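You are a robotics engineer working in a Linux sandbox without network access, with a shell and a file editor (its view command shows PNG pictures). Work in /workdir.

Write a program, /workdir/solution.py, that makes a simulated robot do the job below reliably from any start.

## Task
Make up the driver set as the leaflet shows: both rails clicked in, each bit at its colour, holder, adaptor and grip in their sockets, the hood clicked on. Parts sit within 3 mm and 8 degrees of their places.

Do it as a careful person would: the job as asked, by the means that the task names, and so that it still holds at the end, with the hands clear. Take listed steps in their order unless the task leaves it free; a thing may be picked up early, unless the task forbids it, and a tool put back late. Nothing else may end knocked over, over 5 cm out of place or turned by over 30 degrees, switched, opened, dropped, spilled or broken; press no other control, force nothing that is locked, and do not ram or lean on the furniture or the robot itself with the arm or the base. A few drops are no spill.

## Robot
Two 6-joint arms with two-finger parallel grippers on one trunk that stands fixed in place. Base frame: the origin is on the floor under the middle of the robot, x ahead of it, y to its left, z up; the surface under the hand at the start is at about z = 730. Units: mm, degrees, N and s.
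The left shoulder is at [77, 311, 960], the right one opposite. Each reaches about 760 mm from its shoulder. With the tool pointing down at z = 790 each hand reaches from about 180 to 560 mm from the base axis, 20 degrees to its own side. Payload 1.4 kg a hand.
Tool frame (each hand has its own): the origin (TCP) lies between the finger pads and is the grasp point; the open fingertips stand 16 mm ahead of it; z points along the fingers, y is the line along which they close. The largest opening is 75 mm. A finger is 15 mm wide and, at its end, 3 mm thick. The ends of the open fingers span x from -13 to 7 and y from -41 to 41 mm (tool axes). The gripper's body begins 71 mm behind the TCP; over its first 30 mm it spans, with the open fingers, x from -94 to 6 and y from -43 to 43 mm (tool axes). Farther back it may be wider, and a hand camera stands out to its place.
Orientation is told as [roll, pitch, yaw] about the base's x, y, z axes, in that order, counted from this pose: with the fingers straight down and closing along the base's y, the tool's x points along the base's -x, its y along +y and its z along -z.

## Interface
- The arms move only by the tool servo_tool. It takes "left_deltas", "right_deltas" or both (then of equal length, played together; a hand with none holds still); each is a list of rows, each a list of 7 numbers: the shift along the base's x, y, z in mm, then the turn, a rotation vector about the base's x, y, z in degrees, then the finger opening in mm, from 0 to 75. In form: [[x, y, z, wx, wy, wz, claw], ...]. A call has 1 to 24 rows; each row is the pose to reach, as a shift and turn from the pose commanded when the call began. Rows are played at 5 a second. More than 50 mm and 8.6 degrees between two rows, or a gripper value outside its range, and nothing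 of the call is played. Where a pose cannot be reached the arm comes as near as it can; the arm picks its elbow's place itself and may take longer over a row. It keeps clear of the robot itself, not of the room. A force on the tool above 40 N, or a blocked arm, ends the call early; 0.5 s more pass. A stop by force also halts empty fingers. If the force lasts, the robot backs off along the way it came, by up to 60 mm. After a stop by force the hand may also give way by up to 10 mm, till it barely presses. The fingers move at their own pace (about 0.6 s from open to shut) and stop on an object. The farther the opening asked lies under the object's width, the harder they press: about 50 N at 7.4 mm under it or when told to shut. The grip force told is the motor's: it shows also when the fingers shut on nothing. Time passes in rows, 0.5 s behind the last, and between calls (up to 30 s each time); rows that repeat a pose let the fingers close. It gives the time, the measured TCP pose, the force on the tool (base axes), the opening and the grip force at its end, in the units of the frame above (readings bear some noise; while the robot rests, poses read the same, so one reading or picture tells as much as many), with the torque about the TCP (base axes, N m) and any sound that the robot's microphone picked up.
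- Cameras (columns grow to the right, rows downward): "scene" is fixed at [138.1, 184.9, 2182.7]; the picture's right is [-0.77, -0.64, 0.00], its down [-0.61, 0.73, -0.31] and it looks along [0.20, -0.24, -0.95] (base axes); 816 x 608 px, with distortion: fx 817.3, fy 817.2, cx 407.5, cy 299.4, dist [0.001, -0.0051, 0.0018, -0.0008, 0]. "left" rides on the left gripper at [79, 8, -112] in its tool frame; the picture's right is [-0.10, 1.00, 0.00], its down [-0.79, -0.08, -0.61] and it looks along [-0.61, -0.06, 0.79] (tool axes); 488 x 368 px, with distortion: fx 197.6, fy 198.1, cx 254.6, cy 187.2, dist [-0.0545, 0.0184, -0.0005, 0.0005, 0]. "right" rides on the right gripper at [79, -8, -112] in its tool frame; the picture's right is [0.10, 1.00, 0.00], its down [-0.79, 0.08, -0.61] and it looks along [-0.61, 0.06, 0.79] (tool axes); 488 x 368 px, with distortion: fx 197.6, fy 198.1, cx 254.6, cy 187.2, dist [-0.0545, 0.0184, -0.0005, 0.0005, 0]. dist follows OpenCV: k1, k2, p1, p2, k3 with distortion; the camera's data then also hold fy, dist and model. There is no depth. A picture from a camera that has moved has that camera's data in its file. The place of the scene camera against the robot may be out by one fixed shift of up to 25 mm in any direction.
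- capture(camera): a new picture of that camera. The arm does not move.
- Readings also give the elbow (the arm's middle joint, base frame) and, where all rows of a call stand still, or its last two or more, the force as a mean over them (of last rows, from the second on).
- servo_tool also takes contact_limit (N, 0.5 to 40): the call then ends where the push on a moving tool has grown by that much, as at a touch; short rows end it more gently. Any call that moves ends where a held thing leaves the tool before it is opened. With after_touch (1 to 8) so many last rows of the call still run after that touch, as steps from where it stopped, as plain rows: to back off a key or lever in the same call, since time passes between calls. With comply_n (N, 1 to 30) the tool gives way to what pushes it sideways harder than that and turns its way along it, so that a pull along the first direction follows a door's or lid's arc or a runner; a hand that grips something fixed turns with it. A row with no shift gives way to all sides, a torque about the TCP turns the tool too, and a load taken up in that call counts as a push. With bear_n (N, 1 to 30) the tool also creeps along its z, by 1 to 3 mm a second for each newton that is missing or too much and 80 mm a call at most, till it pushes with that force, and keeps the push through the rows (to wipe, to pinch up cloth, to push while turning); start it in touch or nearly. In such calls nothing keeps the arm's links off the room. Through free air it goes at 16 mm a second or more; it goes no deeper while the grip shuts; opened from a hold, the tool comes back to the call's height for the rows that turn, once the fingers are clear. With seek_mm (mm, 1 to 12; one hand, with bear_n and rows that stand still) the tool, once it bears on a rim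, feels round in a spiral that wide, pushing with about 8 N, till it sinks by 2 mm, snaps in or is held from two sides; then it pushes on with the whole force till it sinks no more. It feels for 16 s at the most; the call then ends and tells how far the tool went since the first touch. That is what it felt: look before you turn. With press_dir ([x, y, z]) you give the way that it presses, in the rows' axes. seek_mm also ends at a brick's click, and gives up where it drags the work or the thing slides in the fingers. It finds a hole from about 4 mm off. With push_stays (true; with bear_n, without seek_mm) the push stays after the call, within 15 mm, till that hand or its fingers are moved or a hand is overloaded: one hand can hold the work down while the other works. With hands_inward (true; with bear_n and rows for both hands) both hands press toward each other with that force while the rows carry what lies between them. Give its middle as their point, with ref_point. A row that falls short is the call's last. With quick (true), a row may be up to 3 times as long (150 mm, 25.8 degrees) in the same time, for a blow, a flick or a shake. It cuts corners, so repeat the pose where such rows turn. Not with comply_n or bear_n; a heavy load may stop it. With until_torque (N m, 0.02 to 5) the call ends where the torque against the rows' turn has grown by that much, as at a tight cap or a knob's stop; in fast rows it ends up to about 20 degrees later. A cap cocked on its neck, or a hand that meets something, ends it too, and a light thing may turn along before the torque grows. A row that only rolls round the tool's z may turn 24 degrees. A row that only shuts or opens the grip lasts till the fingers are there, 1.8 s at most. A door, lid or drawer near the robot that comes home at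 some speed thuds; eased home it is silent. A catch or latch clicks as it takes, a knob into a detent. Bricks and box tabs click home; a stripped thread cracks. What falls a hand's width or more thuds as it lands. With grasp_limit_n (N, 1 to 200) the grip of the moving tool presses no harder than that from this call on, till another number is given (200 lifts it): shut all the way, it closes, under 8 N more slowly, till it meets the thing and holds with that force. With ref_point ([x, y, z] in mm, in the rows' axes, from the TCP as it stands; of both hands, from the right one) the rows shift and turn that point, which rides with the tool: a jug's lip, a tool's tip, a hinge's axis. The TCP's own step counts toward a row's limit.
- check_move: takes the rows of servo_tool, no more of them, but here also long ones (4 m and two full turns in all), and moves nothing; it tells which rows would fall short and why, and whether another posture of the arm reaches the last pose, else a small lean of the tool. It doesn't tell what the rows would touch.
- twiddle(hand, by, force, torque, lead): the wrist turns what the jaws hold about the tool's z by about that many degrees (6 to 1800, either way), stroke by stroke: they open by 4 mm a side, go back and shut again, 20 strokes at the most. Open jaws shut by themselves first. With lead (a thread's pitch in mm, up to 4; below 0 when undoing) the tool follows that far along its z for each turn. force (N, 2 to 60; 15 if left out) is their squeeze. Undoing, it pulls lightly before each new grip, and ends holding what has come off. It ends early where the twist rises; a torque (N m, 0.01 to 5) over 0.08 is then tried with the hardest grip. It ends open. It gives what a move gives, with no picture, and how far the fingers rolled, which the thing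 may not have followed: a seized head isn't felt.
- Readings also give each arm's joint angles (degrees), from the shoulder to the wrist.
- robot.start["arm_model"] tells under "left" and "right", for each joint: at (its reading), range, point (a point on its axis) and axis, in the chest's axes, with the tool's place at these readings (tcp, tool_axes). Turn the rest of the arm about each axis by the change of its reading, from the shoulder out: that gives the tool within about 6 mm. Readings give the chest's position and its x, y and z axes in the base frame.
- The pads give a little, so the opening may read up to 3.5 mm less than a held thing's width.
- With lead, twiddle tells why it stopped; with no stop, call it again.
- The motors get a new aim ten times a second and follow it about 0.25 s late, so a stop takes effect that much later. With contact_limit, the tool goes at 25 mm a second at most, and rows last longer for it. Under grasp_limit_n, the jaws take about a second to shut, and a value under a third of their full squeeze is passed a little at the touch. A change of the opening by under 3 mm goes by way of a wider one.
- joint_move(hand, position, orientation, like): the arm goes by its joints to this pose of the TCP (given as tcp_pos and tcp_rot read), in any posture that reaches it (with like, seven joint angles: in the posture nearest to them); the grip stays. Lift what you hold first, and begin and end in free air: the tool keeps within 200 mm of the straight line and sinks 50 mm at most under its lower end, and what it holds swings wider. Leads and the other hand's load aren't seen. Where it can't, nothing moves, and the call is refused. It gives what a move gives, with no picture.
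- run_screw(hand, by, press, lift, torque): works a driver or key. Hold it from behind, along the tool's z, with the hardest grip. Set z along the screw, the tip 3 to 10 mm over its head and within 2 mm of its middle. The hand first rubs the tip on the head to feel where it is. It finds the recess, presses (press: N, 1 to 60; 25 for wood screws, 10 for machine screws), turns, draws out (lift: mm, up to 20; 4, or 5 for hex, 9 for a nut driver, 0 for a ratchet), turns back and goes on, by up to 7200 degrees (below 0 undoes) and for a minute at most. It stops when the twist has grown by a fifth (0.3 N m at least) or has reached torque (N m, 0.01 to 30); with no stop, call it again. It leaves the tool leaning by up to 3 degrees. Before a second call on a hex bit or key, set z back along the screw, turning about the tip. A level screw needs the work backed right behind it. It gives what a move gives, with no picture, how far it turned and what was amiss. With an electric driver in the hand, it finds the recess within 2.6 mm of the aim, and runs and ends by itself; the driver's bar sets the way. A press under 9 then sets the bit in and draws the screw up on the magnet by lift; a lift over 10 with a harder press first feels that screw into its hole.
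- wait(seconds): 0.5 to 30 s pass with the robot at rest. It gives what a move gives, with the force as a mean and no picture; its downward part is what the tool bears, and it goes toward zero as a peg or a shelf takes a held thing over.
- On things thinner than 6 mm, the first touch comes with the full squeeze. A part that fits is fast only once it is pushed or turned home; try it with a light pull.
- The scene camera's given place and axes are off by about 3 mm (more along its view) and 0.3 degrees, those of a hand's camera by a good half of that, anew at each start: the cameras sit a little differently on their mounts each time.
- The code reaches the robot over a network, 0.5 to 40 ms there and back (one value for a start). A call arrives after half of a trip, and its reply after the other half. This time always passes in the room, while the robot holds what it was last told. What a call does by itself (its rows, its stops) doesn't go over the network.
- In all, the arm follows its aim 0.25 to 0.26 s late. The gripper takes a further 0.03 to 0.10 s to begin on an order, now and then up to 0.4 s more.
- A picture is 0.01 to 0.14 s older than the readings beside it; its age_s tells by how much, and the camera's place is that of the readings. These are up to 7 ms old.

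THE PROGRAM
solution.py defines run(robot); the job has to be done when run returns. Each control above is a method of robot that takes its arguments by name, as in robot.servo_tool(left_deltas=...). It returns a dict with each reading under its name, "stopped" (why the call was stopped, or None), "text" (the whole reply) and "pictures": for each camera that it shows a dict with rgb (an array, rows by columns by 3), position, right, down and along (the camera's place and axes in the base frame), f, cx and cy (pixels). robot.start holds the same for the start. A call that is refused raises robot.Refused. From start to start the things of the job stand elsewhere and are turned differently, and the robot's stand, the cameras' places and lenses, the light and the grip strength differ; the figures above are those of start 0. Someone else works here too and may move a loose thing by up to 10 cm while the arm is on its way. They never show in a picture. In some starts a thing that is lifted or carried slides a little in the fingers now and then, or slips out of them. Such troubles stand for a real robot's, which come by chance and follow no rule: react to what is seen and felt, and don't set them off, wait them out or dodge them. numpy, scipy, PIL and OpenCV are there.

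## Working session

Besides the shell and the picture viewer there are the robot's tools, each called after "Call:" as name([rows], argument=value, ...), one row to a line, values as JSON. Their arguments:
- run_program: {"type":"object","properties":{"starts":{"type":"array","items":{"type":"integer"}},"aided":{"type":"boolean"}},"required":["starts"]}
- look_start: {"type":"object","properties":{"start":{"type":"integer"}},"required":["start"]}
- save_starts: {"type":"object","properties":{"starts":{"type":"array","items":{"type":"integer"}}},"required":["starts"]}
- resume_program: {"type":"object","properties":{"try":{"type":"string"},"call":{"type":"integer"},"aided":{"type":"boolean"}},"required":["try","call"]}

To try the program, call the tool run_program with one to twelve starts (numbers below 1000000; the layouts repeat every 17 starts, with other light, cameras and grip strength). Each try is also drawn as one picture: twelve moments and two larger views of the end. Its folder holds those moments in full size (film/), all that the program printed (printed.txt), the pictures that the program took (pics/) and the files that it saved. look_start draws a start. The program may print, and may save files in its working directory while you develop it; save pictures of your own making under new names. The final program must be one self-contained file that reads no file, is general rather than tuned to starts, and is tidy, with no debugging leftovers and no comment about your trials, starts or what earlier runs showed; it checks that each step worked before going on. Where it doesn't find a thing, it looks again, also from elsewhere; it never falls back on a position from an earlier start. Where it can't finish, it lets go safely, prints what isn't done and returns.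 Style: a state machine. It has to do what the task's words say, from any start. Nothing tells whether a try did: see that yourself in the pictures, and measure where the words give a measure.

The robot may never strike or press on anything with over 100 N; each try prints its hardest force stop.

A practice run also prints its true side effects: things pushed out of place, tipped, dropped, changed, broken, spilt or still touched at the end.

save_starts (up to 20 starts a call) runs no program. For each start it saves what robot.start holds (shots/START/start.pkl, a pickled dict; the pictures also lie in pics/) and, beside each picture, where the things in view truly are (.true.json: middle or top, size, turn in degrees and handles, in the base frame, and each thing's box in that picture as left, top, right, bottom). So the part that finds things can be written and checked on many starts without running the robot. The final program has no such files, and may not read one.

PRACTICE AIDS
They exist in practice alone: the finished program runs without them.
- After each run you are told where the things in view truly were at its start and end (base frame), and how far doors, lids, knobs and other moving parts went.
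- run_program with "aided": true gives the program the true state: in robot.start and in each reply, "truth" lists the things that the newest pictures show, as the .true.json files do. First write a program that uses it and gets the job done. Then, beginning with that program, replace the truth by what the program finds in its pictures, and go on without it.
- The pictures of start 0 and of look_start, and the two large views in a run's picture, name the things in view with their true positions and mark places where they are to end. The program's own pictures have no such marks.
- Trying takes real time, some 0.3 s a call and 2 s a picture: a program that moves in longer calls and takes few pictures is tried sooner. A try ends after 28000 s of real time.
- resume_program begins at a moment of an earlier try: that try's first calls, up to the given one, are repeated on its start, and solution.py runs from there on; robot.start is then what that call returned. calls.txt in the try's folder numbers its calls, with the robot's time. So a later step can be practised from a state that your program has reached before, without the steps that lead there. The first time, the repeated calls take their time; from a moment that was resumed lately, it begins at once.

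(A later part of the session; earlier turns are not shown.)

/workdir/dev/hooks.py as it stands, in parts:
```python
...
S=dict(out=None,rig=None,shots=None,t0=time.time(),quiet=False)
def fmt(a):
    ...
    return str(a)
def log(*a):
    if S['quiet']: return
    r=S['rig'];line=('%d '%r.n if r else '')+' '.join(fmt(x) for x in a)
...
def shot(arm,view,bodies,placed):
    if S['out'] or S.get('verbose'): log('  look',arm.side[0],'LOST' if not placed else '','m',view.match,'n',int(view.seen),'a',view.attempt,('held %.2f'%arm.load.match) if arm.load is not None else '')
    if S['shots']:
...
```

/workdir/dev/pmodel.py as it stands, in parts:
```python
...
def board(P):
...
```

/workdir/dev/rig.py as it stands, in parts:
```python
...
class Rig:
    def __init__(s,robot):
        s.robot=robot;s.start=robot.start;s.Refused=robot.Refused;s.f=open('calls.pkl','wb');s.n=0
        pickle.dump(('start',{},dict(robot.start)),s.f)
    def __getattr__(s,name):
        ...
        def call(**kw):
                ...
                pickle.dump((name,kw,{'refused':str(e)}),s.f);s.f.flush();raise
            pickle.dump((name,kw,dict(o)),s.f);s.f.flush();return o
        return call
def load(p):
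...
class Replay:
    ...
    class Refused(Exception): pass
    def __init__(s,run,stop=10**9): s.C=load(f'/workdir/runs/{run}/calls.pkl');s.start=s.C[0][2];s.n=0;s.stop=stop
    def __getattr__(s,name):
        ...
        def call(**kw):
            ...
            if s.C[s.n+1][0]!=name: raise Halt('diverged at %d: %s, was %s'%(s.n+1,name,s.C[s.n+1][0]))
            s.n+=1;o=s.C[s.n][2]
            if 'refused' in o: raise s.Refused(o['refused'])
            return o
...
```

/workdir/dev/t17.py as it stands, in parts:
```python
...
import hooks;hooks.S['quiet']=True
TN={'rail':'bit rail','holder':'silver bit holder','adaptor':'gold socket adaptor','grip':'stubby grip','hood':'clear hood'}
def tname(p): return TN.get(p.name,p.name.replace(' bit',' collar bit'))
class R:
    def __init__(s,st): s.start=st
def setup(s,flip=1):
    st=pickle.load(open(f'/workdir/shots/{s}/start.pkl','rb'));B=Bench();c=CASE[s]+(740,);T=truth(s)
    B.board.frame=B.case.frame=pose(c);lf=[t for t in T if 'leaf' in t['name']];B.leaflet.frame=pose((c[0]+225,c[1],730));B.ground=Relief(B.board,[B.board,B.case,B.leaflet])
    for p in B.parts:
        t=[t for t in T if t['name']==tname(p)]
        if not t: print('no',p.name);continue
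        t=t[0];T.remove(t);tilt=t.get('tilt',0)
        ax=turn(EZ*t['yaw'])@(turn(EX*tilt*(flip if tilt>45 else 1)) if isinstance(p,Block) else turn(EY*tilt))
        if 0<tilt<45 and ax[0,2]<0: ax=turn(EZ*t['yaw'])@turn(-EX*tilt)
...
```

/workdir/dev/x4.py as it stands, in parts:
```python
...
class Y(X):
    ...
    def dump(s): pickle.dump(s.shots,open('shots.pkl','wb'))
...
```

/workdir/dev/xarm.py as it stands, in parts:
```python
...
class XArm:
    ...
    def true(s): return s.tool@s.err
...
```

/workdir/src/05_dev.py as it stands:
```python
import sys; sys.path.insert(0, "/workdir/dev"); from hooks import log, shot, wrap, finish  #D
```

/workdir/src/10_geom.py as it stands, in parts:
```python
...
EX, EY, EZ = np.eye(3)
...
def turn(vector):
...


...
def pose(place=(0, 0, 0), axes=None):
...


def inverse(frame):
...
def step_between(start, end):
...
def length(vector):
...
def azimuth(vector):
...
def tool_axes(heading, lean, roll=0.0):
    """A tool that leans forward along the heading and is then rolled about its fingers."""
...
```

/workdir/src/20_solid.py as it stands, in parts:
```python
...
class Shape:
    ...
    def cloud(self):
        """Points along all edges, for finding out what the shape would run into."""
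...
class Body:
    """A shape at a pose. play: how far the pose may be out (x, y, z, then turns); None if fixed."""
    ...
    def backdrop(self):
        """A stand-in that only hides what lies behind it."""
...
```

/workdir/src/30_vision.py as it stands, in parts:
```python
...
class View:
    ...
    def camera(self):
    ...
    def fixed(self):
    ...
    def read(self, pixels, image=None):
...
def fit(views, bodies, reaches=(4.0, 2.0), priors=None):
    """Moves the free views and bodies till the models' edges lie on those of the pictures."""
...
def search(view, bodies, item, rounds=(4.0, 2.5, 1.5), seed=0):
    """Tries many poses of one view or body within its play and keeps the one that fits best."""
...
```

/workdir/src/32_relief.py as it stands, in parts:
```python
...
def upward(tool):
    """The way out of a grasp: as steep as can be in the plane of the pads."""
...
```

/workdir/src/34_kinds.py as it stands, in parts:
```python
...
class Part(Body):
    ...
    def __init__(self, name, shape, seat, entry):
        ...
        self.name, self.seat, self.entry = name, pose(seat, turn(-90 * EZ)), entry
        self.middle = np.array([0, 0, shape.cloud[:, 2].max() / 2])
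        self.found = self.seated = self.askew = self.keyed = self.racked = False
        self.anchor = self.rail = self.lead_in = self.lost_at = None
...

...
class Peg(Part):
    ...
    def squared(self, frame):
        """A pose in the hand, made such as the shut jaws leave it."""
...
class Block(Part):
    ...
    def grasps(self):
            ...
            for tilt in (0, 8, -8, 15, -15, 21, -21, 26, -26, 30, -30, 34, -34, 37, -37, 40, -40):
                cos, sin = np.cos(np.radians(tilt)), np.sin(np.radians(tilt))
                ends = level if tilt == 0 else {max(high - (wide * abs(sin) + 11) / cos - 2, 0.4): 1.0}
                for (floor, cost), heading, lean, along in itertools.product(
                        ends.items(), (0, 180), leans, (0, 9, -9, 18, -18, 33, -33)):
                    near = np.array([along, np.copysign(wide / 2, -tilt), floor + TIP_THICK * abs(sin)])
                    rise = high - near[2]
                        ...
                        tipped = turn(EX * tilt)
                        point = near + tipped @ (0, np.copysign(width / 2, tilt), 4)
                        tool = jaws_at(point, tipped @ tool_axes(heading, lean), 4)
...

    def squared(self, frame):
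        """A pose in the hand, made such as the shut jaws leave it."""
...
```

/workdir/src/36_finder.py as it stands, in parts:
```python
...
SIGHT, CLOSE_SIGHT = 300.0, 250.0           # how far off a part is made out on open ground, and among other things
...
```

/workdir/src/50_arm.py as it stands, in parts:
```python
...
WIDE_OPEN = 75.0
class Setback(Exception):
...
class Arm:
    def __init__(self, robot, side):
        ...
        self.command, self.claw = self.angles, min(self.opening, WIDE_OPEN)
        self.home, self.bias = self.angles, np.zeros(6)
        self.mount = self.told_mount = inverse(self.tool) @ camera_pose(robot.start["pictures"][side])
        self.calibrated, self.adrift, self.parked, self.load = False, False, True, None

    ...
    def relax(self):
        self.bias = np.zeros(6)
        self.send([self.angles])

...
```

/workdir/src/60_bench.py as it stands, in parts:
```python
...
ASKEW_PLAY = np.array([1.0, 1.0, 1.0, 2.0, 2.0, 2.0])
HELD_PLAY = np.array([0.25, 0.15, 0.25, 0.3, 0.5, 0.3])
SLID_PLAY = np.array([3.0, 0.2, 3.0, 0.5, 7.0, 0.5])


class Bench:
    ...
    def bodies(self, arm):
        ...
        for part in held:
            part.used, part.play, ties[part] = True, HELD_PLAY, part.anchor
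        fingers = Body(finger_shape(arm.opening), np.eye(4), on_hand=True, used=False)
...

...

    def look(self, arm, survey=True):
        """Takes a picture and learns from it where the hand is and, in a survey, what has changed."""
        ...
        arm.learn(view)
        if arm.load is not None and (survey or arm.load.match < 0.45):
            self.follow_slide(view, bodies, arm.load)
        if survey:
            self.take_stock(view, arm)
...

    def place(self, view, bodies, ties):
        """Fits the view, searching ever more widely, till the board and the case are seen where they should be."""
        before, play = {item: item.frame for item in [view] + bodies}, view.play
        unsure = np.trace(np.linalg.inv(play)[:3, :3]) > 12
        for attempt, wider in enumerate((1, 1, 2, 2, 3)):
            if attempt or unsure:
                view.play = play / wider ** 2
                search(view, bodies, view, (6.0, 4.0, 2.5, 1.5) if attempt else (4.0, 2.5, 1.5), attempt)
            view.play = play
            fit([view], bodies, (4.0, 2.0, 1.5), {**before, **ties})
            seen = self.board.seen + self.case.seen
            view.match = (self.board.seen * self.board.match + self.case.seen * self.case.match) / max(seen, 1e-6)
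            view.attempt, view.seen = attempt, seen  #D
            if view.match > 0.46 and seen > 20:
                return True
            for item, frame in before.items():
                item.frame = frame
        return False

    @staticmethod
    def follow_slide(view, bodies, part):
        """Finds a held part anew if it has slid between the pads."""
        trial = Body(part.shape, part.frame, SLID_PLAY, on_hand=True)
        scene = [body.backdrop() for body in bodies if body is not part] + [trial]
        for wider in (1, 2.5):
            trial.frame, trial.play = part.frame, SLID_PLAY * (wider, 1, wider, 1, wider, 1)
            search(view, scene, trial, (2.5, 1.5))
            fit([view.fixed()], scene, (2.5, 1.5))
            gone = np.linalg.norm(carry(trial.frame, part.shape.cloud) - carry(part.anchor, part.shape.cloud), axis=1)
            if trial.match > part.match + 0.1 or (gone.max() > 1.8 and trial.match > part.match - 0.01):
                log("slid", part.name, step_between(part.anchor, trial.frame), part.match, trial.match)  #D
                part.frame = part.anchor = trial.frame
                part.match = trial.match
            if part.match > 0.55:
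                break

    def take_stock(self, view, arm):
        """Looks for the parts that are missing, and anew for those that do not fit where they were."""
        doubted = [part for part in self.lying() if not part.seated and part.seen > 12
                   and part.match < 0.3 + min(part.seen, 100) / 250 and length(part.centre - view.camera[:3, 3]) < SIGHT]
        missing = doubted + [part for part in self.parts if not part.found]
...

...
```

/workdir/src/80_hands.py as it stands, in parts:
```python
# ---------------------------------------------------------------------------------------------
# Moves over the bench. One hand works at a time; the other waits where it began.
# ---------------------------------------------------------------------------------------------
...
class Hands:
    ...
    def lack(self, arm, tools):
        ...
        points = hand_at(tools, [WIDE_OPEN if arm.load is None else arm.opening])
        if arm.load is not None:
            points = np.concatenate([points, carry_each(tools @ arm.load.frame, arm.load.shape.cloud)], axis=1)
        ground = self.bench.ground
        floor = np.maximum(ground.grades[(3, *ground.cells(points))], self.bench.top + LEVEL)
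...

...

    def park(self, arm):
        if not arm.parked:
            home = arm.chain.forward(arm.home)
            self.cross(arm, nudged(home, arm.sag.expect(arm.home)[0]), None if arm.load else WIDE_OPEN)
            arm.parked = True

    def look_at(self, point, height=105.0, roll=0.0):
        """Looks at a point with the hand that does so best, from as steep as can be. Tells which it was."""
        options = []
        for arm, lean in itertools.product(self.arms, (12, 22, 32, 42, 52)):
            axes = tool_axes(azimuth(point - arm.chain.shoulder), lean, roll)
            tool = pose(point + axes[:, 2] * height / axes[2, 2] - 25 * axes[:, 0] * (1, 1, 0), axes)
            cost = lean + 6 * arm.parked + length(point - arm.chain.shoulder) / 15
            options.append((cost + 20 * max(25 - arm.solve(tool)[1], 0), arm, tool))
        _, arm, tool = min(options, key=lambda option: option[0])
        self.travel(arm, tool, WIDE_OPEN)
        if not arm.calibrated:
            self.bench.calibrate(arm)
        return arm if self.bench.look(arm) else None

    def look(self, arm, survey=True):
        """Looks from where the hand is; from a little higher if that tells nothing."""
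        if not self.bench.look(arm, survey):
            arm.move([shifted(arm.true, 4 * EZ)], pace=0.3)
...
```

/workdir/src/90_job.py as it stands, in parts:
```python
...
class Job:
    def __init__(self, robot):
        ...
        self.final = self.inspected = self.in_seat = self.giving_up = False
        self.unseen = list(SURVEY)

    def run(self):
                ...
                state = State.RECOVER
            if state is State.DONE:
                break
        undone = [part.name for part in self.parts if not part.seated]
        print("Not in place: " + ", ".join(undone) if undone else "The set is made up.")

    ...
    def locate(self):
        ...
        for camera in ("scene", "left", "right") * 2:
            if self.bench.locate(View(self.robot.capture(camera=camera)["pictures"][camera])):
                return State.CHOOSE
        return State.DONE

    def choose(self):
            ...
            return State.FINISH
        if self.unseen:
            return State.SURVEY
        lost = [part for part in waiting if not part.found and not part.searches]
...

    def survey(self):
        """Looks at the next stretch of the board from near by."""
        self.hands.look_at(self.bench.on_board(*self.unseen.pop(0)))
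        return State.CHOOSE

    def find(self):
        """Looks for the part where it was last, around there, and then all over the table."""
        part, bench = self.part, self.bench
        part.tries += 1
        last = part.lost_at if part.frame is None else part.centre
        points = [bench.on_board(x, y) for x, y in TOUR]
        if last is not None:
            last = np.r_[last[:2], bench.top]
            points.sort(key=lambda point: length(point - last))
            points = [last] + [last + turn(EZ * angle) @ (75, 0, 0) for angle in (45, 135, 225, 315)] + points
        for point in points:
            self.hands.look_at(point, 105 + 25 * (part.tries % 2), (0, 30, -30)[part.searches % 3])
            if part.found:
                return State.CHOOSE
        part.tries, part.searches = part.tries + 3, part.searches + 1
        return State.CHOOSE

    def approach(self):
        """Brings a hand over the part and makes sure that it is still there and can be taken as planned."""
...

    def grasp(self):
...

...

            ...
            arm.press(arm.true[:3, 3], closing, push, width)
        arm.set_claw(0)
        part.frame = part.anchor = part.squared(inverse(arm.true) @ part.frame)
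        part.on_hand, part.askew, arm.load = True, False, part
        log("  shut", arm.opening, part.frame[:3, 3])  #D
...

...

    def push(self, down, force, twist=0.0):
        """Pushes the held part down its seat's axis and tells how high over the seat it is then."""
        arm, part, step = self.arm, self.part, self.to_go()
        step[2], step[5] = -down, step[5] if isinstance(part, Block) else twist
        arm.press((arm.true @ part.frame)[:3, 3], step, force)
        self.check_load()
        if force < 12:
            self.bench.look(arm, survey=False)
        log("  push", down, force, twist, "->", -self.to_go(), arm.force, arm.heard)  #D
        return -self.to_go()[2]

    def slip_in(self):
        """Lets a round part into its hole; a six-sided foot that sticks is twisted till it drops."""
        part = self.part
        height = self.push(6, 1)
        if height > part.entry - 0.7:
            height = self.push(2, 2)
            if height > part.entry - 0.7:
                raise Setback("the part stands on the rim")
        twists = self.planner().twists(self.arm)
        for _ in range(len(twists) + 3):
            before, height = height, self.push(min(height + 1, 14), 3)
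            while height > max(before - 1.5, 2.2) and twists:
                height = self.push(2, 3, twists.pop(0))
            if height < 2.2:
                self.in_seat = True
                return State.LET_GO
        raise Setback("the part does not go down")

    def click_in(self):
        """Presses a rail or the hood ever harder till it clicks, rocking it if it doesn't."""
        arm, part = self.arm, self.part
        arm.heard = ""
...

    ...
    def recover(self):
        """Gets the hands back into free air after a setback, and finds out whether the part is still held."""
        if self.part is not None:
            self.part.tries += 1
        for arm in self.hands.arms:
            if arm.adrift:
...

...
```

```bash
cd /workdir; sed -n '130,400p' runs/015_start0/out.txt | grep -v '   look.* m 0.[789]. n [0-9]* a 0 $' | cut -c1-150
```

```text
103   look r  m 0.68 n 95 a 0 
103   align [0.03 0.28 -0.52 -0.57 -0.22 -0.25] 0.44
104   shut 0.00 [12.9 7.0 17.1]
104 SETBACK the jaws are empty
104 RECOVER rail right
106 CHOOSE rail right
106 FIND rail right
148 doubt grip 115.00 0.67
148 found grip [-17.9 -275.3 25.0] [0.00 -0.00 1.00] 0.54 0.68 False False
168 doubt grip 141.00 0.62
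170 CHOOSE rail right
170 FIND rail right
172 found rail [-191.8 53.3 -2.0] [0.00 1.00 -0.00] 0.25 0.69 False False
172 CHOOSE rail right
172 APPROACH rail right
172   pick right l19 t0 False [100.6]
174 doubt rail 70.00 0.53
174 GRASP rail right
176   align [0.42 1.27 2.1 0.20 -0.40 0.61] 1.77
178   align [-0.41 -0.27 -0.44 -0.13 -0.32 1.08] 0.50
179   shut 13.10 [-3.5 -7.0 23.2]
181   look r  m 0.86 n 472 a 0 held 0.64
181 CARRY rail right
181   way 11.20 [-68.0 -140.0 0.00] l19 t56 [37.8]
184   look r  m 0.85 n 309 a 0 held 1.00
184 SET_DOWN rail right
186   look r  m 0.81 n 261 a 0 held 0.48
186   align [-0.49 -0.64 2.7 -0.29 -0.73 -0.24] 0.95
188   look r  m 0.82 n 261 a 0 held 0.50
188   align [-0.68 0.87 1.43 -0.15 -0.11 1.15] 0.51
189 LET_GO rail right
193 CHOOSE rail right
193 APPROACH rail right
193   pick right l42 t14 False [34.0]
195 doubt rail 148.00 0.70
195 found rail [174.5 -74.6 7.0] [0.00 0.00 1.00] 0.84 0.65 False False
195 GRASP rail right
197   align [0.56 1.8 -1.6 0.05 -0.19 0.11] 1.73
199   align [0.58 0.94 -1.5 -0.16 -0.24 -0.08] 1.32
201   align [0.86 0.66 -1.40 0.03 -0.42 -0.57] 1.24
203   align [0.75 0.69 -1.32 0.02 -0.39 -0.61] 1.17
206   shut 15.50 [0.41 -0.00 26.7]
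208   look r  m 0.97 n 30 a 0 held 0.19
208 slid rail [-3.1 -0.09 -0.79 0.11 -0.57 0.80] 0.19 0.78
208 CARRY rail right
208   way 9.85 [-136.0 60.0 -10.0] l40 t0 [101.1]
211   look r  m 0.89 n 500 a 0 held 0.39
211 SET_DOWN rail right
213   look r  m 0.75 n 242 a 0 held 0.39
213   align [0.73 4.1 2.1 0.34 -0.34 0.27] 1.09
215   look r  m 0.78 n 265 a 0 held 0.38
215   align [-1.6 1.7 1.09 -0.13 0.20 0.38] 0.59
216 LET_GO rail right
220 found rail [-134.7 59.7 -3.0] [-0.00 0.00 1.00] 0.49 0.86 False False
220 CHOOSE rail right
220 FIND rail right
236 doubt adaptor 59.40 0.40
236 found adaptor [-19.9 -136.0 22.5] [-0.00 0.01 1.00] 1.30 0.52 False False
254 doubt yellow bit 12.20 0.26
256 found yellow bit [39.8 180.0 24.7] [0.00 0.00 1.00] 0.83 0.73 False True
256 found rail [200.0 -24.0 2.8] [-0.27 0.96 -0.08] 0.43 0.59 True False
256 CHOOSE rail right
256 APPROACH rail right
256   pick right l23 t-31 False [16.2]
258 doubt rail 74.00 0.12
258 CHOOSE rail right
258 FIND rail right
266   look r  m 0.66 n 204 a 0 
274 found rail [206.7 -27.0 -2.0] [-0.00 1.00 -0.00] 0.45 0.65 False False
274 CHOOSE rail right
274 APPROACH rail right
274   pick right l10 t36 False [6.4]
276 doubt rail 122.00 0.31
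276 CHOOSE rail right
276 APPROACH rail right
276   pick right l0 t36 False [5.2]
279 doubt rail 105.00 0.32
279 found rail [252.8 37.3 14.8] [-0.08 0.02 1.00] 0.47 0.58 True False
279 CHOOSE rail right
279 APPROACH rail right
279 CHOOSE rail right
279 FIND rail right
281   look r  m 1.00 n 34 a 0 
283   look r LOST m 1.00 n 14 a 4 
284 SETBACK the hand fell short
284 RECOVER rail right
286 CHOOSE rail right
286 FIND rail right
288   look r  m 1.00 n 31 a 0 
289 SETBACK the hand fell short
289 RECOVER rail right
291 CHOOSE rail right
291 FIND rail right
296   look r LOST m 0.00 n 16 a 4 
303   look r LOST m 1.00 n 19 a 4 
311 doubt adaptor 58.40 0.18
311 found adaptor [-20.2 -135.6 22.6] [-0.00 0.01 1.00] 1.27 0.52 False False
331   look r  m 0.67 n 410 a 0 
331 doubt grip 133.00 0.58
343   look r  m 1.00 n 22 a 0 
347 doubt grip 146.00 0.52
353 doubt grip 118.00 0.69
353 found grip [-17.4 -274.7 25.0] [0.00 0.00 1.00] 0.57 0.69 False False
353 CHOOSE rail right
353 APPROACH holder right
353   pick right l19 t0 True [70.3]
355   look r  m 0.48 n 154 a 0 
355 doubt holder 28.10 0.35
355 GRASP holder right
357   look r  m 0.64 n 179 a 0 
357   align [-1.18 -2.9 -0.76 0.06 -0.08 -0.26] 2.29
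359   align [-0.71 -0.63 -1.23 0.88 -0.50 -0.98] 1.12
361   look r  m 0.69 n 137 a 0 
361   align [-0.59 -0.65 -1.31 0.86 -0.59 -1.33] 1.15
363   look r  m 0.68 n 139 a 0 
363   align [0.26 -0.37 0.75 1.04 -0.88 -1.19] 0.72
364   shut 10.50 [15.8 0.00 42.7]
366   look r  m 0.47 n 145 a 0 held 0.45
366 slid holder [2.2 -0.07 -3.3 0.01 -2.8 -0.20] 0.45 0.72
366 CARRY holder right
366   way 0.00 seat l18 t0 [54.4]
368   look r  m 0.87 n 852 a 0 held 0.75
368 slid holder [-0.60 0.03 -2.4 -0.46 -2.2 0.45] 0.75 0.81
368 LINE_UP holder right
370   look r  m 0.86 n 912 a 0 held 0.72
370   align [1.37 1.6 -2.5 0.16 -0.18 0.13] 2.27
372   look r  m 0.86 n 932 a 0 held 0.69
372   align [0.07 -0.02 -2.3 -0.17 0.04 0.96] 0.70
372 SLIP_IN holder right
374   look r  m 0.85 n 785 a 0 held 0.72
374   push 6 1 0.00 -> [-0.70 -0.28 8.7 0.12 0.10 -1.04] [-1.40 0.10 1.5] 
376   look r  m 0.84 n 789 a 0 held 0.74
376   push 9.75 3 0.00 -> [-0.69 -0.25 5.3 0.16 0.05 -1.12] [-1.00 -2.3 7.2] 
378   look r  m 0.83 n 786 a 0 held 0.80
378   push 6.31 3 0.00 -> [-0.68 -0.27 4.8 0.09 0.10 -1.15] [-0.50 -0.90 7.6] 
380   look r  m 0.82 n 705 a 0 held 0.74
380   push 2 3 8 -> [-0.62 -0.22 4.2 0.04 0.04 6.2] [0.00 -1.00 8.7] 
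382   look r  m 0.89 n 644 a 0 held 0.59
382   push 2 3 8 -> [-0.64 -0.51 3.6 0.22 -0.09 13.8] [-1.10 -0.80 6.9] 
384   look r  m 0.89 n 644 a 0 held 0.52
384   push 4.56 3 0.00 -> [-0.76 -0.71 3.4 0.27 -0.02 14.0] [-6.4 -2.8 6.0] 
386   look r  m 0.88 n 576 a 0 held 0.29
386 slid holder [-1.8 0.13 -3.8 -0.22 -5.6 0.13] 0.29 0.52
386   push 2 3 8 -> [-0.92 -0.81 7.5 4.2 -3.8 21.5] [-3.9 -3.1 6.2] 
388   look r  m 0.89 n 518 a 0 held 0.24
388 slid holder [-6.4 0.10 -6.1 0.20 -14.8 -0.31] 0.24 0.36
388 slid holder [-3.5 -0.18 -3.0 -0.06 -5.4 0.15] 0.36 0.36
388   push 2 3 8 -> [1.8 3.5 18.6 15.9 -13.2 29.0] [-9.7 -4.9 3.8] 
391   look r  m 0.89 n 450 a 0 held 0.19
391 slid holder [6.6 -0.26 -14.8 -1.32 -5.9 -0.42] 0.19 0.38
391 slid holder [-2.5 -0.09 -1.6 0.03 -3.4 -0.20] 0.38 0.41
391   push 2 3 8 -> [-2.4 -3.8 34.6 15.7 -13.7 37.6] [3.1 1.7 9.3] 
394   look r  m 0.85 n 427 a 0 held 0.15
394 slid holder [0.62 -0.01 -10.5 -0.31 -6.9 -0.09] 0.15 0.26
394 slid holder [8.3 -0.33 -0.46 0.23 7.1 -0.22] 0.26 0.35
394   push 2 3 8 -> [-5.5 -11.4 46.3 9.7 -10.7 47.4] [0.00 -0.50 6.4] 
397   look r  m 0.91 n 414 a 0 held 0.20
397 slid holder [4.9 -0.07 -12.5 -0.55 -3.3 -0.56] 0.20 0.22
397   push 2 3 8 -> [-5.2 -12.3 61.1 8.9 -8.9 57.8] [6.4 2.2 6.6] 
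400   look r  m 0.77 n 409 a 0 held 0.11
400 slid holder [0.63 -0.17 -2.6 -0.24 -0.41 0.27] 0.11 0.13
400   push 2 3 -8 -> [-9.1 -11.6 62.4 6.0 -10.4 52.8] [-0.10 -1.6 10.0] 
403   look r  m 0.69 n 412 a 0 held 0.13
403   push 2 3 -8 -> [-11.3 -13.4 60.4 7.2 -12.1 46.8] [3.9 2.4 5.6] 
406   look r  m 0.70 n 437 a 0 held 0.17
406   push 2 3 -8 -> [-13.2 -14.0 58.8 7.7 -13.6 41.5] [8.1 5.2 9.5] 
409   look r  m 0.73 n 457 a 0 held 0.10
409 slid holder [-0.20 0.25 3.7 0.69 3.0 0.38] 0.10 0.11
409   push 2 3 -8 -> [-14.3 -14.7 52.7 5.7 -13.1 35.9] [5.1 5.0 11.2] 
412   look r  m 0.70 n 477 a 0 held 0.09
412 slid holder [2.0 0.11 -1.6 -0.66 -0.18 -0.34] 0.09 0.15
412   push 2 3 -8 -> [-17.1 -16.8 53.7 7.5 -13.6 30.6] [4.6 3.5 11.0] 
415   look r  m 0.68 n 551 a 0 held 0.15
415   push 2 3 -8 -> [-19.2 -15.7 52.7 7.3 -14.7 24.5] [2.7 3.1 11.1] 
418   look r  m 0.59 n 613 a 0 held 0.09
418 slid holder [2.4 -0.01 -5.4 -0.55 0.65 -0.02] 0.09 0.11
418   push 2 3 -8 -> [-22.8 -15.6 57.4 7.6 -14.8 17.7] [5.6 3.8 12.5] 
421   look r  m 0.60 n 610 a 0 held 0.09
421 slid holder [-2.0 0.01 -1.33 0.07 -2.7 0.03] 0.09 0.10
421   push 14 3 0.00 -> [-21.1 -14.3 59.3 9.4 -16.5 18.6] [4.9 4.7 14.2] 
424   look r  m 0.64 n 602 a 0 held 0.08
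424 slid holder [-10.1 -0.39 -3.1 0.75 12.2 -0.35] 0.08 0.21
424   push 14 3 0.00 -> [-13.6 -6.1 62.2 0.59 -7.0 18.8] [3.8 1.9 14.4] 
426   look r  m 0.64 n 618 a 0 held 0.21
426 slid holder [-2.3 -0.15 -4.6 -0.53 -1.7 0.21] 0.21 0.26
426 slid holder [-14.6 0.14 2.0 0.10 -8.0 -0.07] 0.26 0.31
```

```bash
cd /workdir/dev; python3 ds.py 015_start0 '[355,363,366,368,372,374,376,378,380,382,384,386]' 3 4 '(170,70,350,240)'; cp ../v/a.png ../v/b.png;  python3 ds.py 015_start0 '[355,363,366,368,372,374,376,378,380,382,384,386]' 3 4 '(170,70,350,240)' raw
```

```text
(no output)
```

View /workdir/v/b.png

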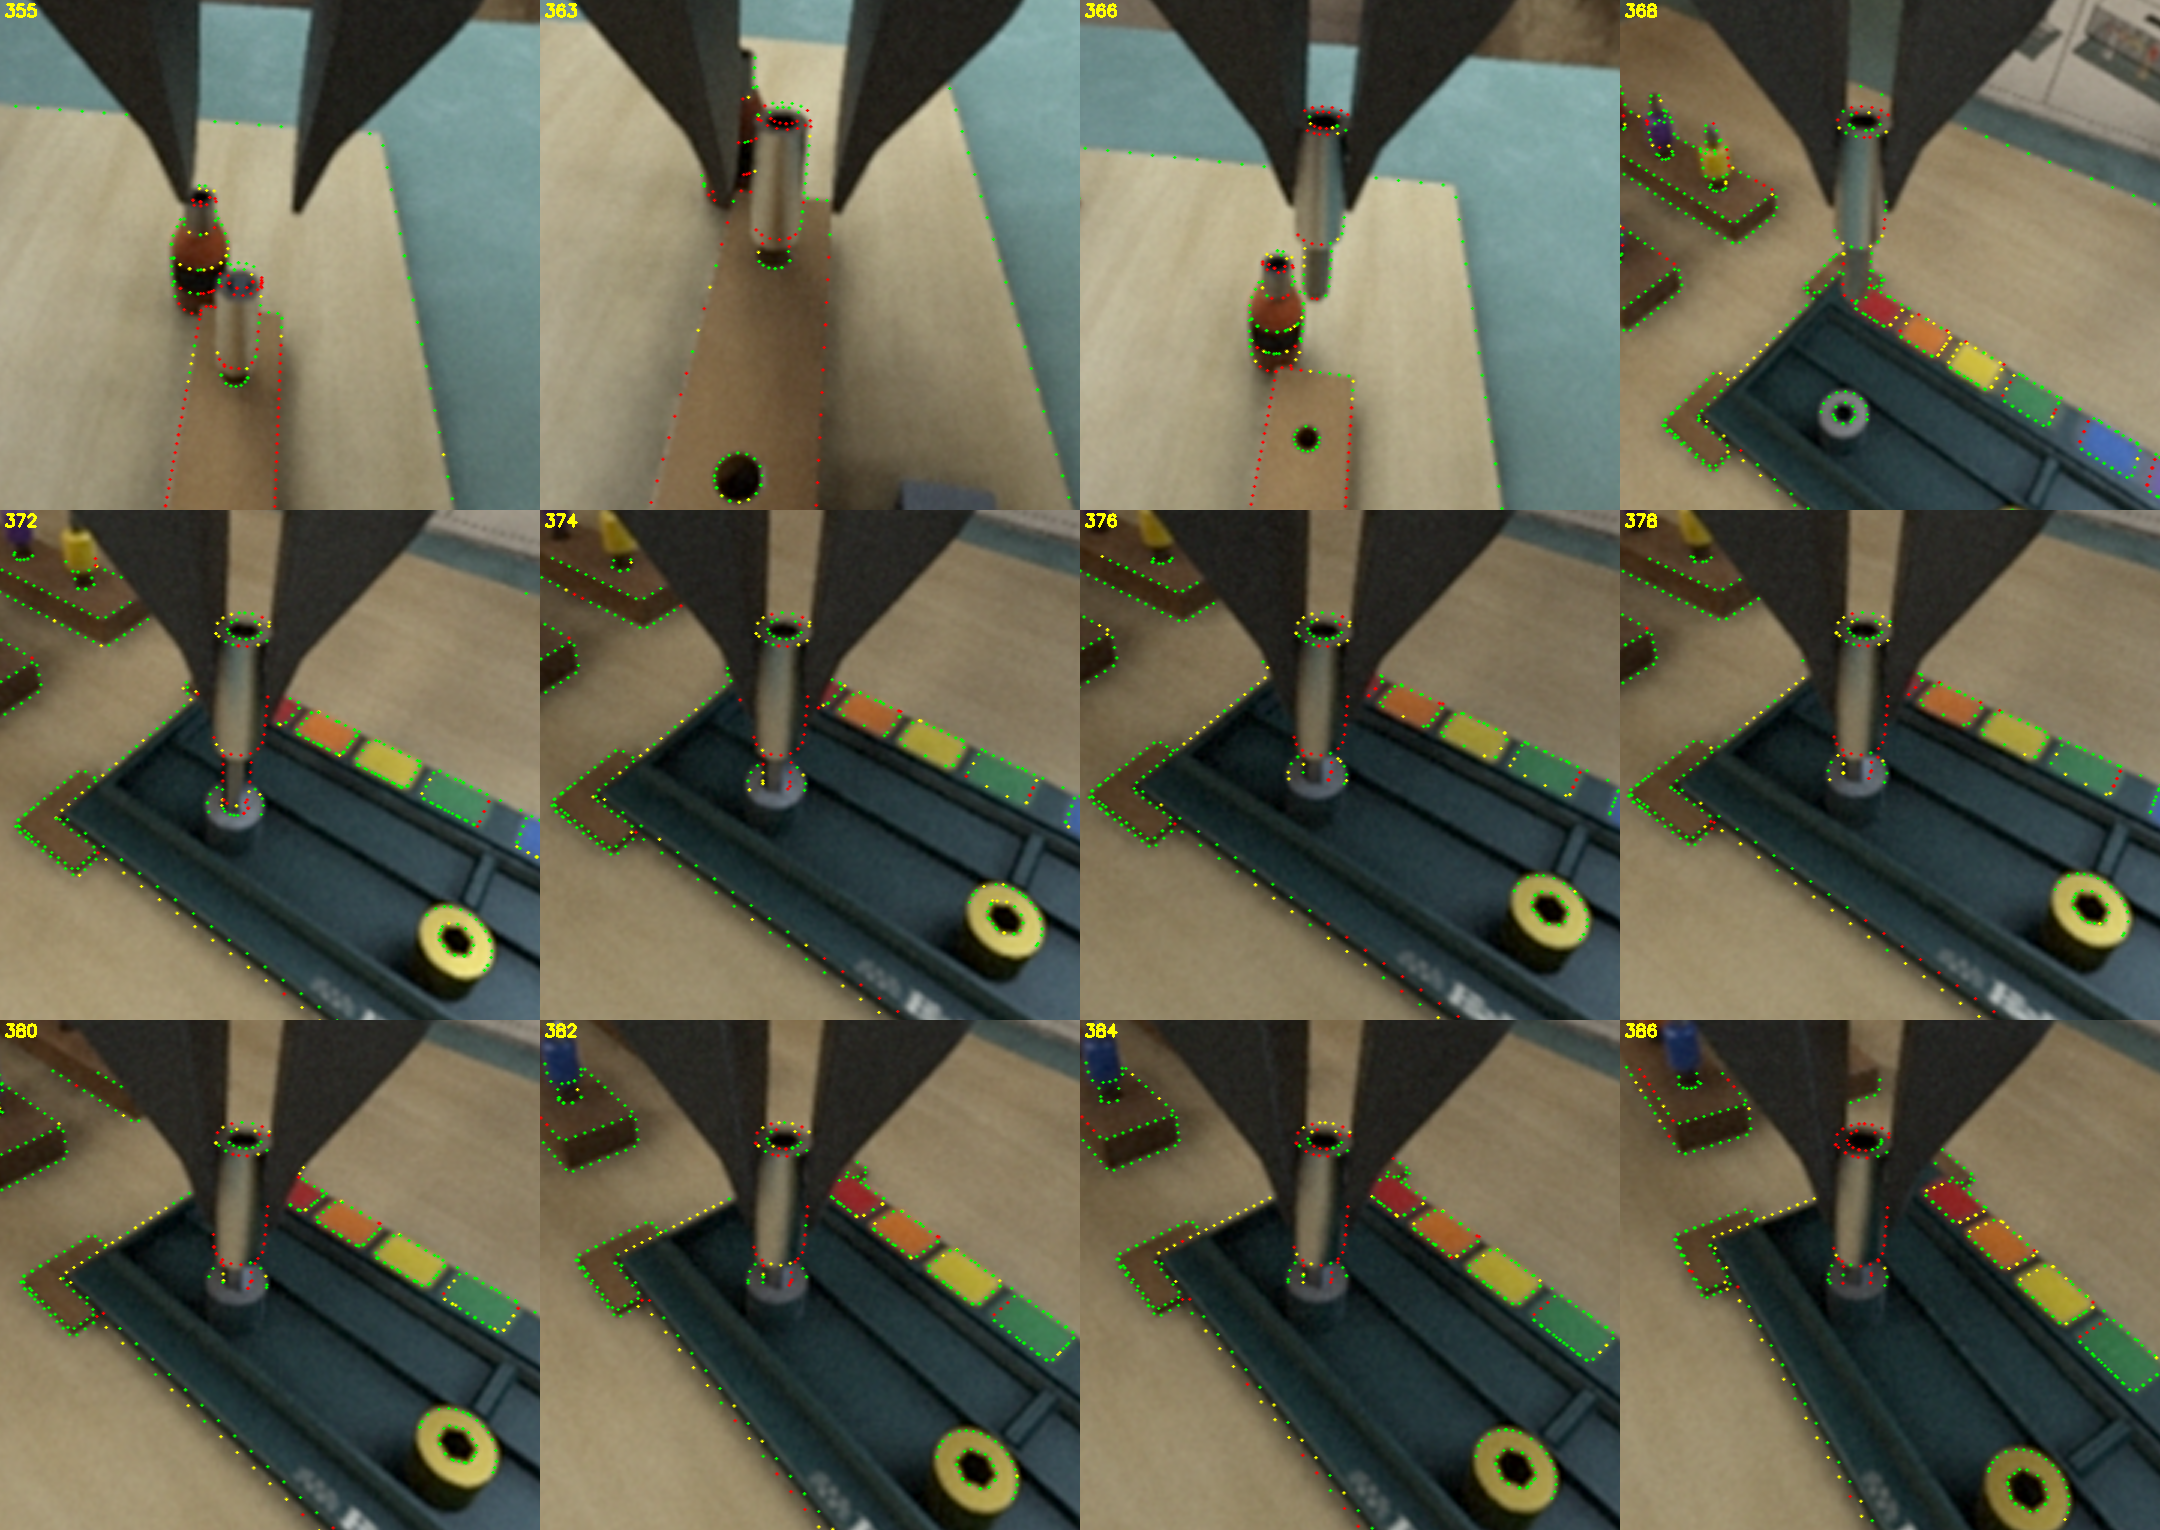

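```bash
cd /workdir
python3 - <<'EOF'
p='/workdir/src/34_kinds.py';s=open(p).read()
s=s.replace("                cos, sin = np.cos(np.radians(tilt)), np.sin(np.radians(tilt))\n","                cos, sin, side = np.cos(np.radians(tilt)), np.sin(np.radians(tilt)), np.copysign(0.5, tilt)\n")
s=s.replace("np.copysign(wide / 2, -tilt)","-side * wide").replace("np.copysign(width / 2, tilt)","side * width")
open(p,'w').write(s)

p='/workdir/src/60_bench.py';s=open(p).read()
s=s.replace('''HELD_PLAY = np.array([0.25, 0.15, 0.25, 0.3, 0.5, 0.3])
SLID_PLAY = np.array([3.0, 0.2, 3.0, 0.5, 7.0, 0.5])
''','''

def held_play(arm, down, across, swing):
    """Weights for the pose of a held part, which can slide between the pads and swing about them."""
    fall = -upward(arm.true) @ arm.true[:3, :3]
    lever = np.radians(np.cross(EY, arm.load.anchor[:3, 3] - 8 * EZ))
    ways = np.array([np.r_[fall, 0, 0, 0] * down, np.r_[np.cross(EY, fall), 0, 0, 0] * across, np.r_[lever, EY] * swing])
    return np.linalg.inv(ways.T @ ways + np.diag([0.05, 0.15, 0.05, 0.25, 0.05, 0.25]) ** 2)
''')
s=s.replace("part.used, part.play, ties[part] = True, HELD_PLAY, part.anchor","part.used, part.play, ties[part] = True, held_play(arm, 0.15, 0.08, 0.1), part.anchor")
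s=s.replace('''        if arm.load is not None and (survey or arm.load.match < 0.45):
            self.follow_slide(view, bodies, arm.load)
''','''        if arm.load is not None:
            self.follow_slide(view, bodies, arm)
''')
old=s[s.index("    def place("):s.index("    def take_stock(")]
s=s.replace(old,'''    def place(self, view, bodies, ties):
        """Fits the view, searching ever more widely, till the board and the case are seen where they should be."""
        before, play = {item: item.frame for item in [view] + bodies}, view.play
        unsure = np.trace(np.linalg.inv(play)[:3, :3]) > 12
        for attempt, wider in enumerate((1, 1, 2, 2, 3)):
            if attempt or unsure:
                view.play = play / wider ** 2
                search(view, bodies, view, (6.0, 4.0, 2.5, 1.5) if attempt else (4.0, 2.5, 1.5), attempt)
            view.play = play
            fit([view], bodies, (4.0, 2.0, 1.5), {**before, **ties})
            seen = self.board.seen + self.case.seen
            view.match = (self.board.seen * self.board.match + self.case.seen * self.case.match) / max(seen, 1e-6)
            view.attempt, view.seen = attempt, seen  #D
            if view.match > 0.46 and seen > 8:
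                return True
            for item, frame in before.items():
                item.frame = frame
        return False

    @staticmethod
    def follow_slide(view, bodies, arm):
        """Finds a held part anew if it has slid between the pads: straight down, or else also swinging."""
        part = arm.load
        for spreads, gain in (((6, 0.1, 0.1), 0.06), ((8, 0.2 + part.span / 100, 7), 0.15)):
            trial = Body(part.shape, part.anchor, held_play(arm, *spreads), on_hand=True)
            scene = [body.backdrop() for body in bodies if body is not part] + [trial]
            if part.match < 0.7:
                search(view, scene, trial, (2.5, 1.5))
            fit([view.fixed()], scene, (2.5, 1.5), {trial: part.anchor})
            if trial.match > max(part.match + gain, 0.45):
                log("slid", part.name, step_between(part.anchor, trial.frame), part.match, trial.match)  #D
                part.frame = part.anchor = trial.frame
                part.match = trial.match
            if part.match > 0.75:
                break

''')
s=s.replace('''                   and part.match < 0.3 + min(part.seen, 100) / 250 and length(part.centre - view.camera[:3, 3]) < SIGHT]''',
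'''                   and part.match < (0.68 if isinstance(part, Block) and part.seen > 60 else 0.3)
                   and length(part.centre - view.camera[:3, 3]) < SIGHT - 30]''')
open(p,'w').write(s)

p='/workdir/src/34_kinds.py';s=open(p).read()
s=s.replace("        self.middle = np.array([0, 0, shape.cloud[:, 2].max() / 2])\n","        self.middle, self.span = np.array([0, 0, shape.cloud[:, 2].max() / 2]), np.ptp(shape.cloud[:, 0])\n")
open(p,'w').write(s)

p='/workdir/src/50_arm.py';s=open(p).read()
s=s.replace("        self.home, self.bias = self.angles, np.zeros(6)\n","        self.bias = np.zeros(6)\n")
s=s.replace("self.calibrated, self.adrift, self.parked, self.load = False, False, True, None","self.calibrated, self.adrift, self.parked, self.load = False, False, False, None")
open(p,'w').write(s)

p='/workdir/src/80_hands.py';s=open(p).read()
s=s.replace("the other waits where it began","the other waits at its own side")
old=s[s.index("    def park("):s.index("    def look(self, arm, survey")]
s=s.replace(old,'''    def park(self, arm):
        if not arm.parked:
            heading = np.copysign(30, arm.chain.shoulder[1])
            place = arm.chain.shoulder * (1, 1, 0) + turn(EZ * heading) @ (270, 0, self.bench.top + 210)
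            self.cross(arm, pose(place, tool_axes(heading, 0)), None if arm.load else WIDE_OPEN)
            arm.parked = True

    def look_at(self, point, height=105.0, roll=0.0):
        """Looks at a point with the hand that does so best, from as steep as can be. Tells which it was."""
        options = []
        for arm, lean, beyond in itertools.product(self.arms, (12, 22, 32, 42), (25, -15, -60, -110)):
            heading = azimuth(point - arm.chain.shoulder)
            axes = tool_axes(heading, lean, roll)
            tool = pose(point + axes[:, 2] * height / axes[2, 2] + turn(EZ * heading) @ EX * beyond, axes)
            cost = lean - 0.4 * beyond + 6 * arm.parked + length(point - arm.chain.shoulder) / 15
            options.append((cost + 20 * max(25 - arm.solve(self.way_out(arm, tool)[-1])[1], 0), arm, tool))
        _, arm, tool = min(options, key=lambda option: option[0])
        self.travel(arm, tool, WIDE_OPEN)
        if not arm.calibrated:
            self.bench.calibrate(arm)
        return arm if self.bench.look(arm) else None

''')
open(p,'w').write(s)

p='/workdir/src/90_job.py';s=open(p).read()
s=s.replace("        self.unseen = list(SURVEY)\n","        self.sights = collections.deque()   # what is still to be looked at: point, height, roll\n")
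s=s.replace('''            if state is State.DONE:
                break
''','''            if state is State.DONE:
                break
            if halt(): break  #D
''')
s=s.replace('''["pictures"][camera])):
                return State.CHOOSE''','''["pictures"][camera])):
                self.sights.extend((self.bench.on_board(x, y), 105, 0) for x, y in SURVEY)
                return State.CHOOSE''')
s=s.replace("        if self.unseen:\n","        if self.sights:\n")
old=s[s.index("    def survey("):s.index("    def approach(")]
s=s.replace(old,'''    def survey(self):
        """Looks at the next stretch of the bench from near by."""
        self.hands.look_at(*self.sights.popleft())
        if self.part is not None and self.part.found:
            self.sights.clear()
            self.part.searches = 0
        return State.CHOOSE

    def find(self):
        """Plans a search for the part: where it was last, around there, and then all over the table."""
        part, bench = self.part, self.bench
        last = part.lost_at if part.frame is None else part.centre
        points = [bench.on_board(x, y) for x, y in SURVEY + TOUR]
        if last is not None:
            last = np.r_[last[:2], bench.top]
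            points = [last + turn(EZ * 90 * k) @ (55, 55, 0) * (k > 0) for k in range(5)] + sorted(
                points[len(SURVEY):], key=lambda point: length(point - last))
        height, roll = ((100, 15), (125, -30), (95, 45))[part.searches % 3]
        self.sights.extend((point, height, roll) for point in points)
        part.tries, part.searches = part.tries + 1 + 4 * (part.searches > 0), part.searches + 1
        return State.SURVEY

''')
s=s.replace('''        arm.set_claw(0)
        part.frame = part.anchor = part.squared(inverse(arm.true) @ part.frame)
''','''        arm.set_claw(0)
        part.frame = part.anchor = part.squared(inverse(arm.true) @ part.frame)
''')
old=s[s.index("    def push("):s.index("    def click_in(")]
s=s.replace(old,'''    def push(self, down, force, twist=0.0):
        """Pushes the held part down its seat's axis and tells how high over the seat it is then."""
        arm, part, step = self.arm, self.part, self.to_go().clip(-0.8, 0.8)
        step[2], step[5] = -down, step[5] if isinstance(part, Block) else twist
        arm.press((arm.true @ part.frame)[:3, 3], step, force)
        self.check_load()
        self.bench.look(arm, survey=False)
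        log("  push", down, force, twist, "->", -self.to_go(), arm.force, arm.heard)  #D
        return -self.to_go()[2]

    def slip_in(self):
        """Lets a round part into its hole; a six-sided foot that sticks at the start is twisted till it drops."""
        part = self.part
        height = self.push(7, 1)
        if height > part.entry - 0.7:
            height = self.push(2, 2)
        twists = self.planner().twists(self.arm) if part.lead_in else []
        while part.entry - 0.7 > height > part.entry / 2:
            before, height = height, self.push(height + 0.5, 3)
            while height > max(before - 2.5, part.entry / 2):
                if not twists:
                    raise Setback("the part does not go down")
                height = self.push(2, 3, twists.pop(0))
        if height > part.entry / 2:
            raise Setback("the part stands on the rim")
        for force in (3, 6):
            if height > 1.5:
                height = self.push(height + 0.5, force)
        self.in_seat = True
        return State.LET_GO

''')
s=s.replace('''        if self.part is not None:
            self.part.tries += 1
        for arm''','''        if self.part is not None and not self.sights:
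            self.part.tries += 1
        for arm''')
open(p,'w').write(s)

p='/workdir/src/05_dev.py';s=open(p).read()
s=s.replace("wrap, finish","wrap, finish, halt");open(p,'w').write(s)
p='/workdir/dev/hooks.py';s=open(p).read()
s=s.replace("def log(*a):\n","""LIMIT=eval(open('/workdir/dev/limit.txt').read())
def halt():
    if S['out'] is None: return False
    r=S['rig'];return S.get('setbacks',0)>=LIMIT['setbacks'] or r.n>LIMIT['calls'] or time.time()-S['t0']>LIMIT['real'] or os.path.exists('/workdir/STOP')
def log(*a):
    if a and a[0]=='SETBACK': S['setbacks']=S.get('setbacks',0)+1
""")
s=s.replace("('held %.2f'%arm.load.match) if arm.load is not None else '')","('held %.2f'%arm.load.match) if arm.load is not None else '',truth(arm,view,bodies))")
s+='''
TN={'rail':'bit rail','holder':'silver bit holder','adaptor':'gold socket adaptor','grip':'stubby grip','hood':'clear hood'}
def truth(arm,view,bodies):
    T=getattr(S['rig'],'last',{}).get('truth') or [];p=arm.load
    for t in T:
        if t['name']=='driver set board': S['board']=np.array(t['centre'])-(40,0,2)
    if p is None or 'board' not in S: return ''
    f=view.frame@p.frame;c=f[:3,:3]@p.middle+f[:3,3]-bodies[0].frame[:3,3];c=bodies[0].frame[:3,:3].T@c+S['board']
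    E=[(np.array(t['centre'])-c,t) for t in T if t['name']==TN.get(p.name,p.name.replace(' bit',' collar bit'))]
    if not E: return ''
    e,t=min(E,key=lambda x:np.linalg.norm(x[0]));return 'TRUE-EST '+fmt(e)+' tilt %s/%.0f'%(t.get('tilt',0),np.degrees(np.arccos(min(f[2,2],1))))
'''
open(p,'w').write(s)
p='/workdir/dev/rig.py';s=open(p).read()
s=s.replace("pickle.dump((name,kw,dict(o)),s.f);s.f.flush();return o","s.last=dict(o);pickle.dump((name,kw,s.last),s.f);s.f.flush();return o")
s=s.replace("s.Refused=robot.Refused;s.f=","s.Refused=robot.Refused;s.last=dict(robot.start);s.f=")
s=s.replace("s.n+=1;o=s.C[s.n][2]\n","s.n+=1;o=s.last=s.C[s.n][2]\n").replace("s.start=s.C[0][2];","s.start=s.last=s.C[0][2];")
open(p,'w').write(s)
open('/workdir/dev/limit.txt','w').write("dict(setbacks=4,calls=700,real=1200)")
EOF
python3 - <<'EOF'
import sys;sys.path.insert(0,'/workdir/dev')
from rig import load
C=load('/workdir/runs/015_start0/calls.pkl')
for k in (1,7,366,372,376): print(k,[ (t['name'],t.get('centre'),t.get('tilt'),t.get('size')) for t in C[k][2].get('truth',[]) if 'holder' in t['name'] or 'board' in t['name'] or 'case' in t['name']])
EOF
rm -rf runs/015_start0/pics; python3 build.py; cd dev; python3 t17.py 2>&1 | tail -20
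```

```text
1 [('silver bit holder', [485.0, -365.0, 767.0], 0, [12.0, 12.0, 54.0])]
7 [('silver bit holder', [485.0, -365.0, 767.0], 0, [12.0, 12.0, 54.0]), ('driver case', [520.0, -130.0, 749.0], 0, [208.0, 82.0, 19.0]), ('driver set board', [560.0, -130.0, 742.0], 0, [800.0, 280.0, 24.0])]
366 [('silver bit holder', [485.0, -365.0, 849.0], 0, [12.0, 12.0, 54.0]), ('driver case', [520.0, -130.0, 749.0], 0, [208.0, 82.0, 19.0])]
372 [('silver bit holder', [505.0, -69.0, 785.0], 5, [12.0, 12.0, 54.0]), ('driver case', [520.0, -130.0, 749.0], 0, [208.0, 82.0, 19.0]), ('driver set board', [560.0, -130.0, 742.0], 0, [800.0, 280.0, 24.0])]
376 [('silver bit holder', [504.0, -70.0, 774.0], 6, [12.0, 12.0, 54.0]), ('driver case', [520.0, -131.0, 749.0], 0, [208.0, 82.0, 19.0]), ('driver set board', [560.0, -130.0, 742.0], 0, [800.0, 280.0, 24.0])]
2057 lines
Traceback (most recent call last):
  File "/workdir/dev/t17.py", line 23, in <module>
    for s in eval(sys.argv[1]):
                  ~~~~~~~~^^^
IndexError: list index out of range
```

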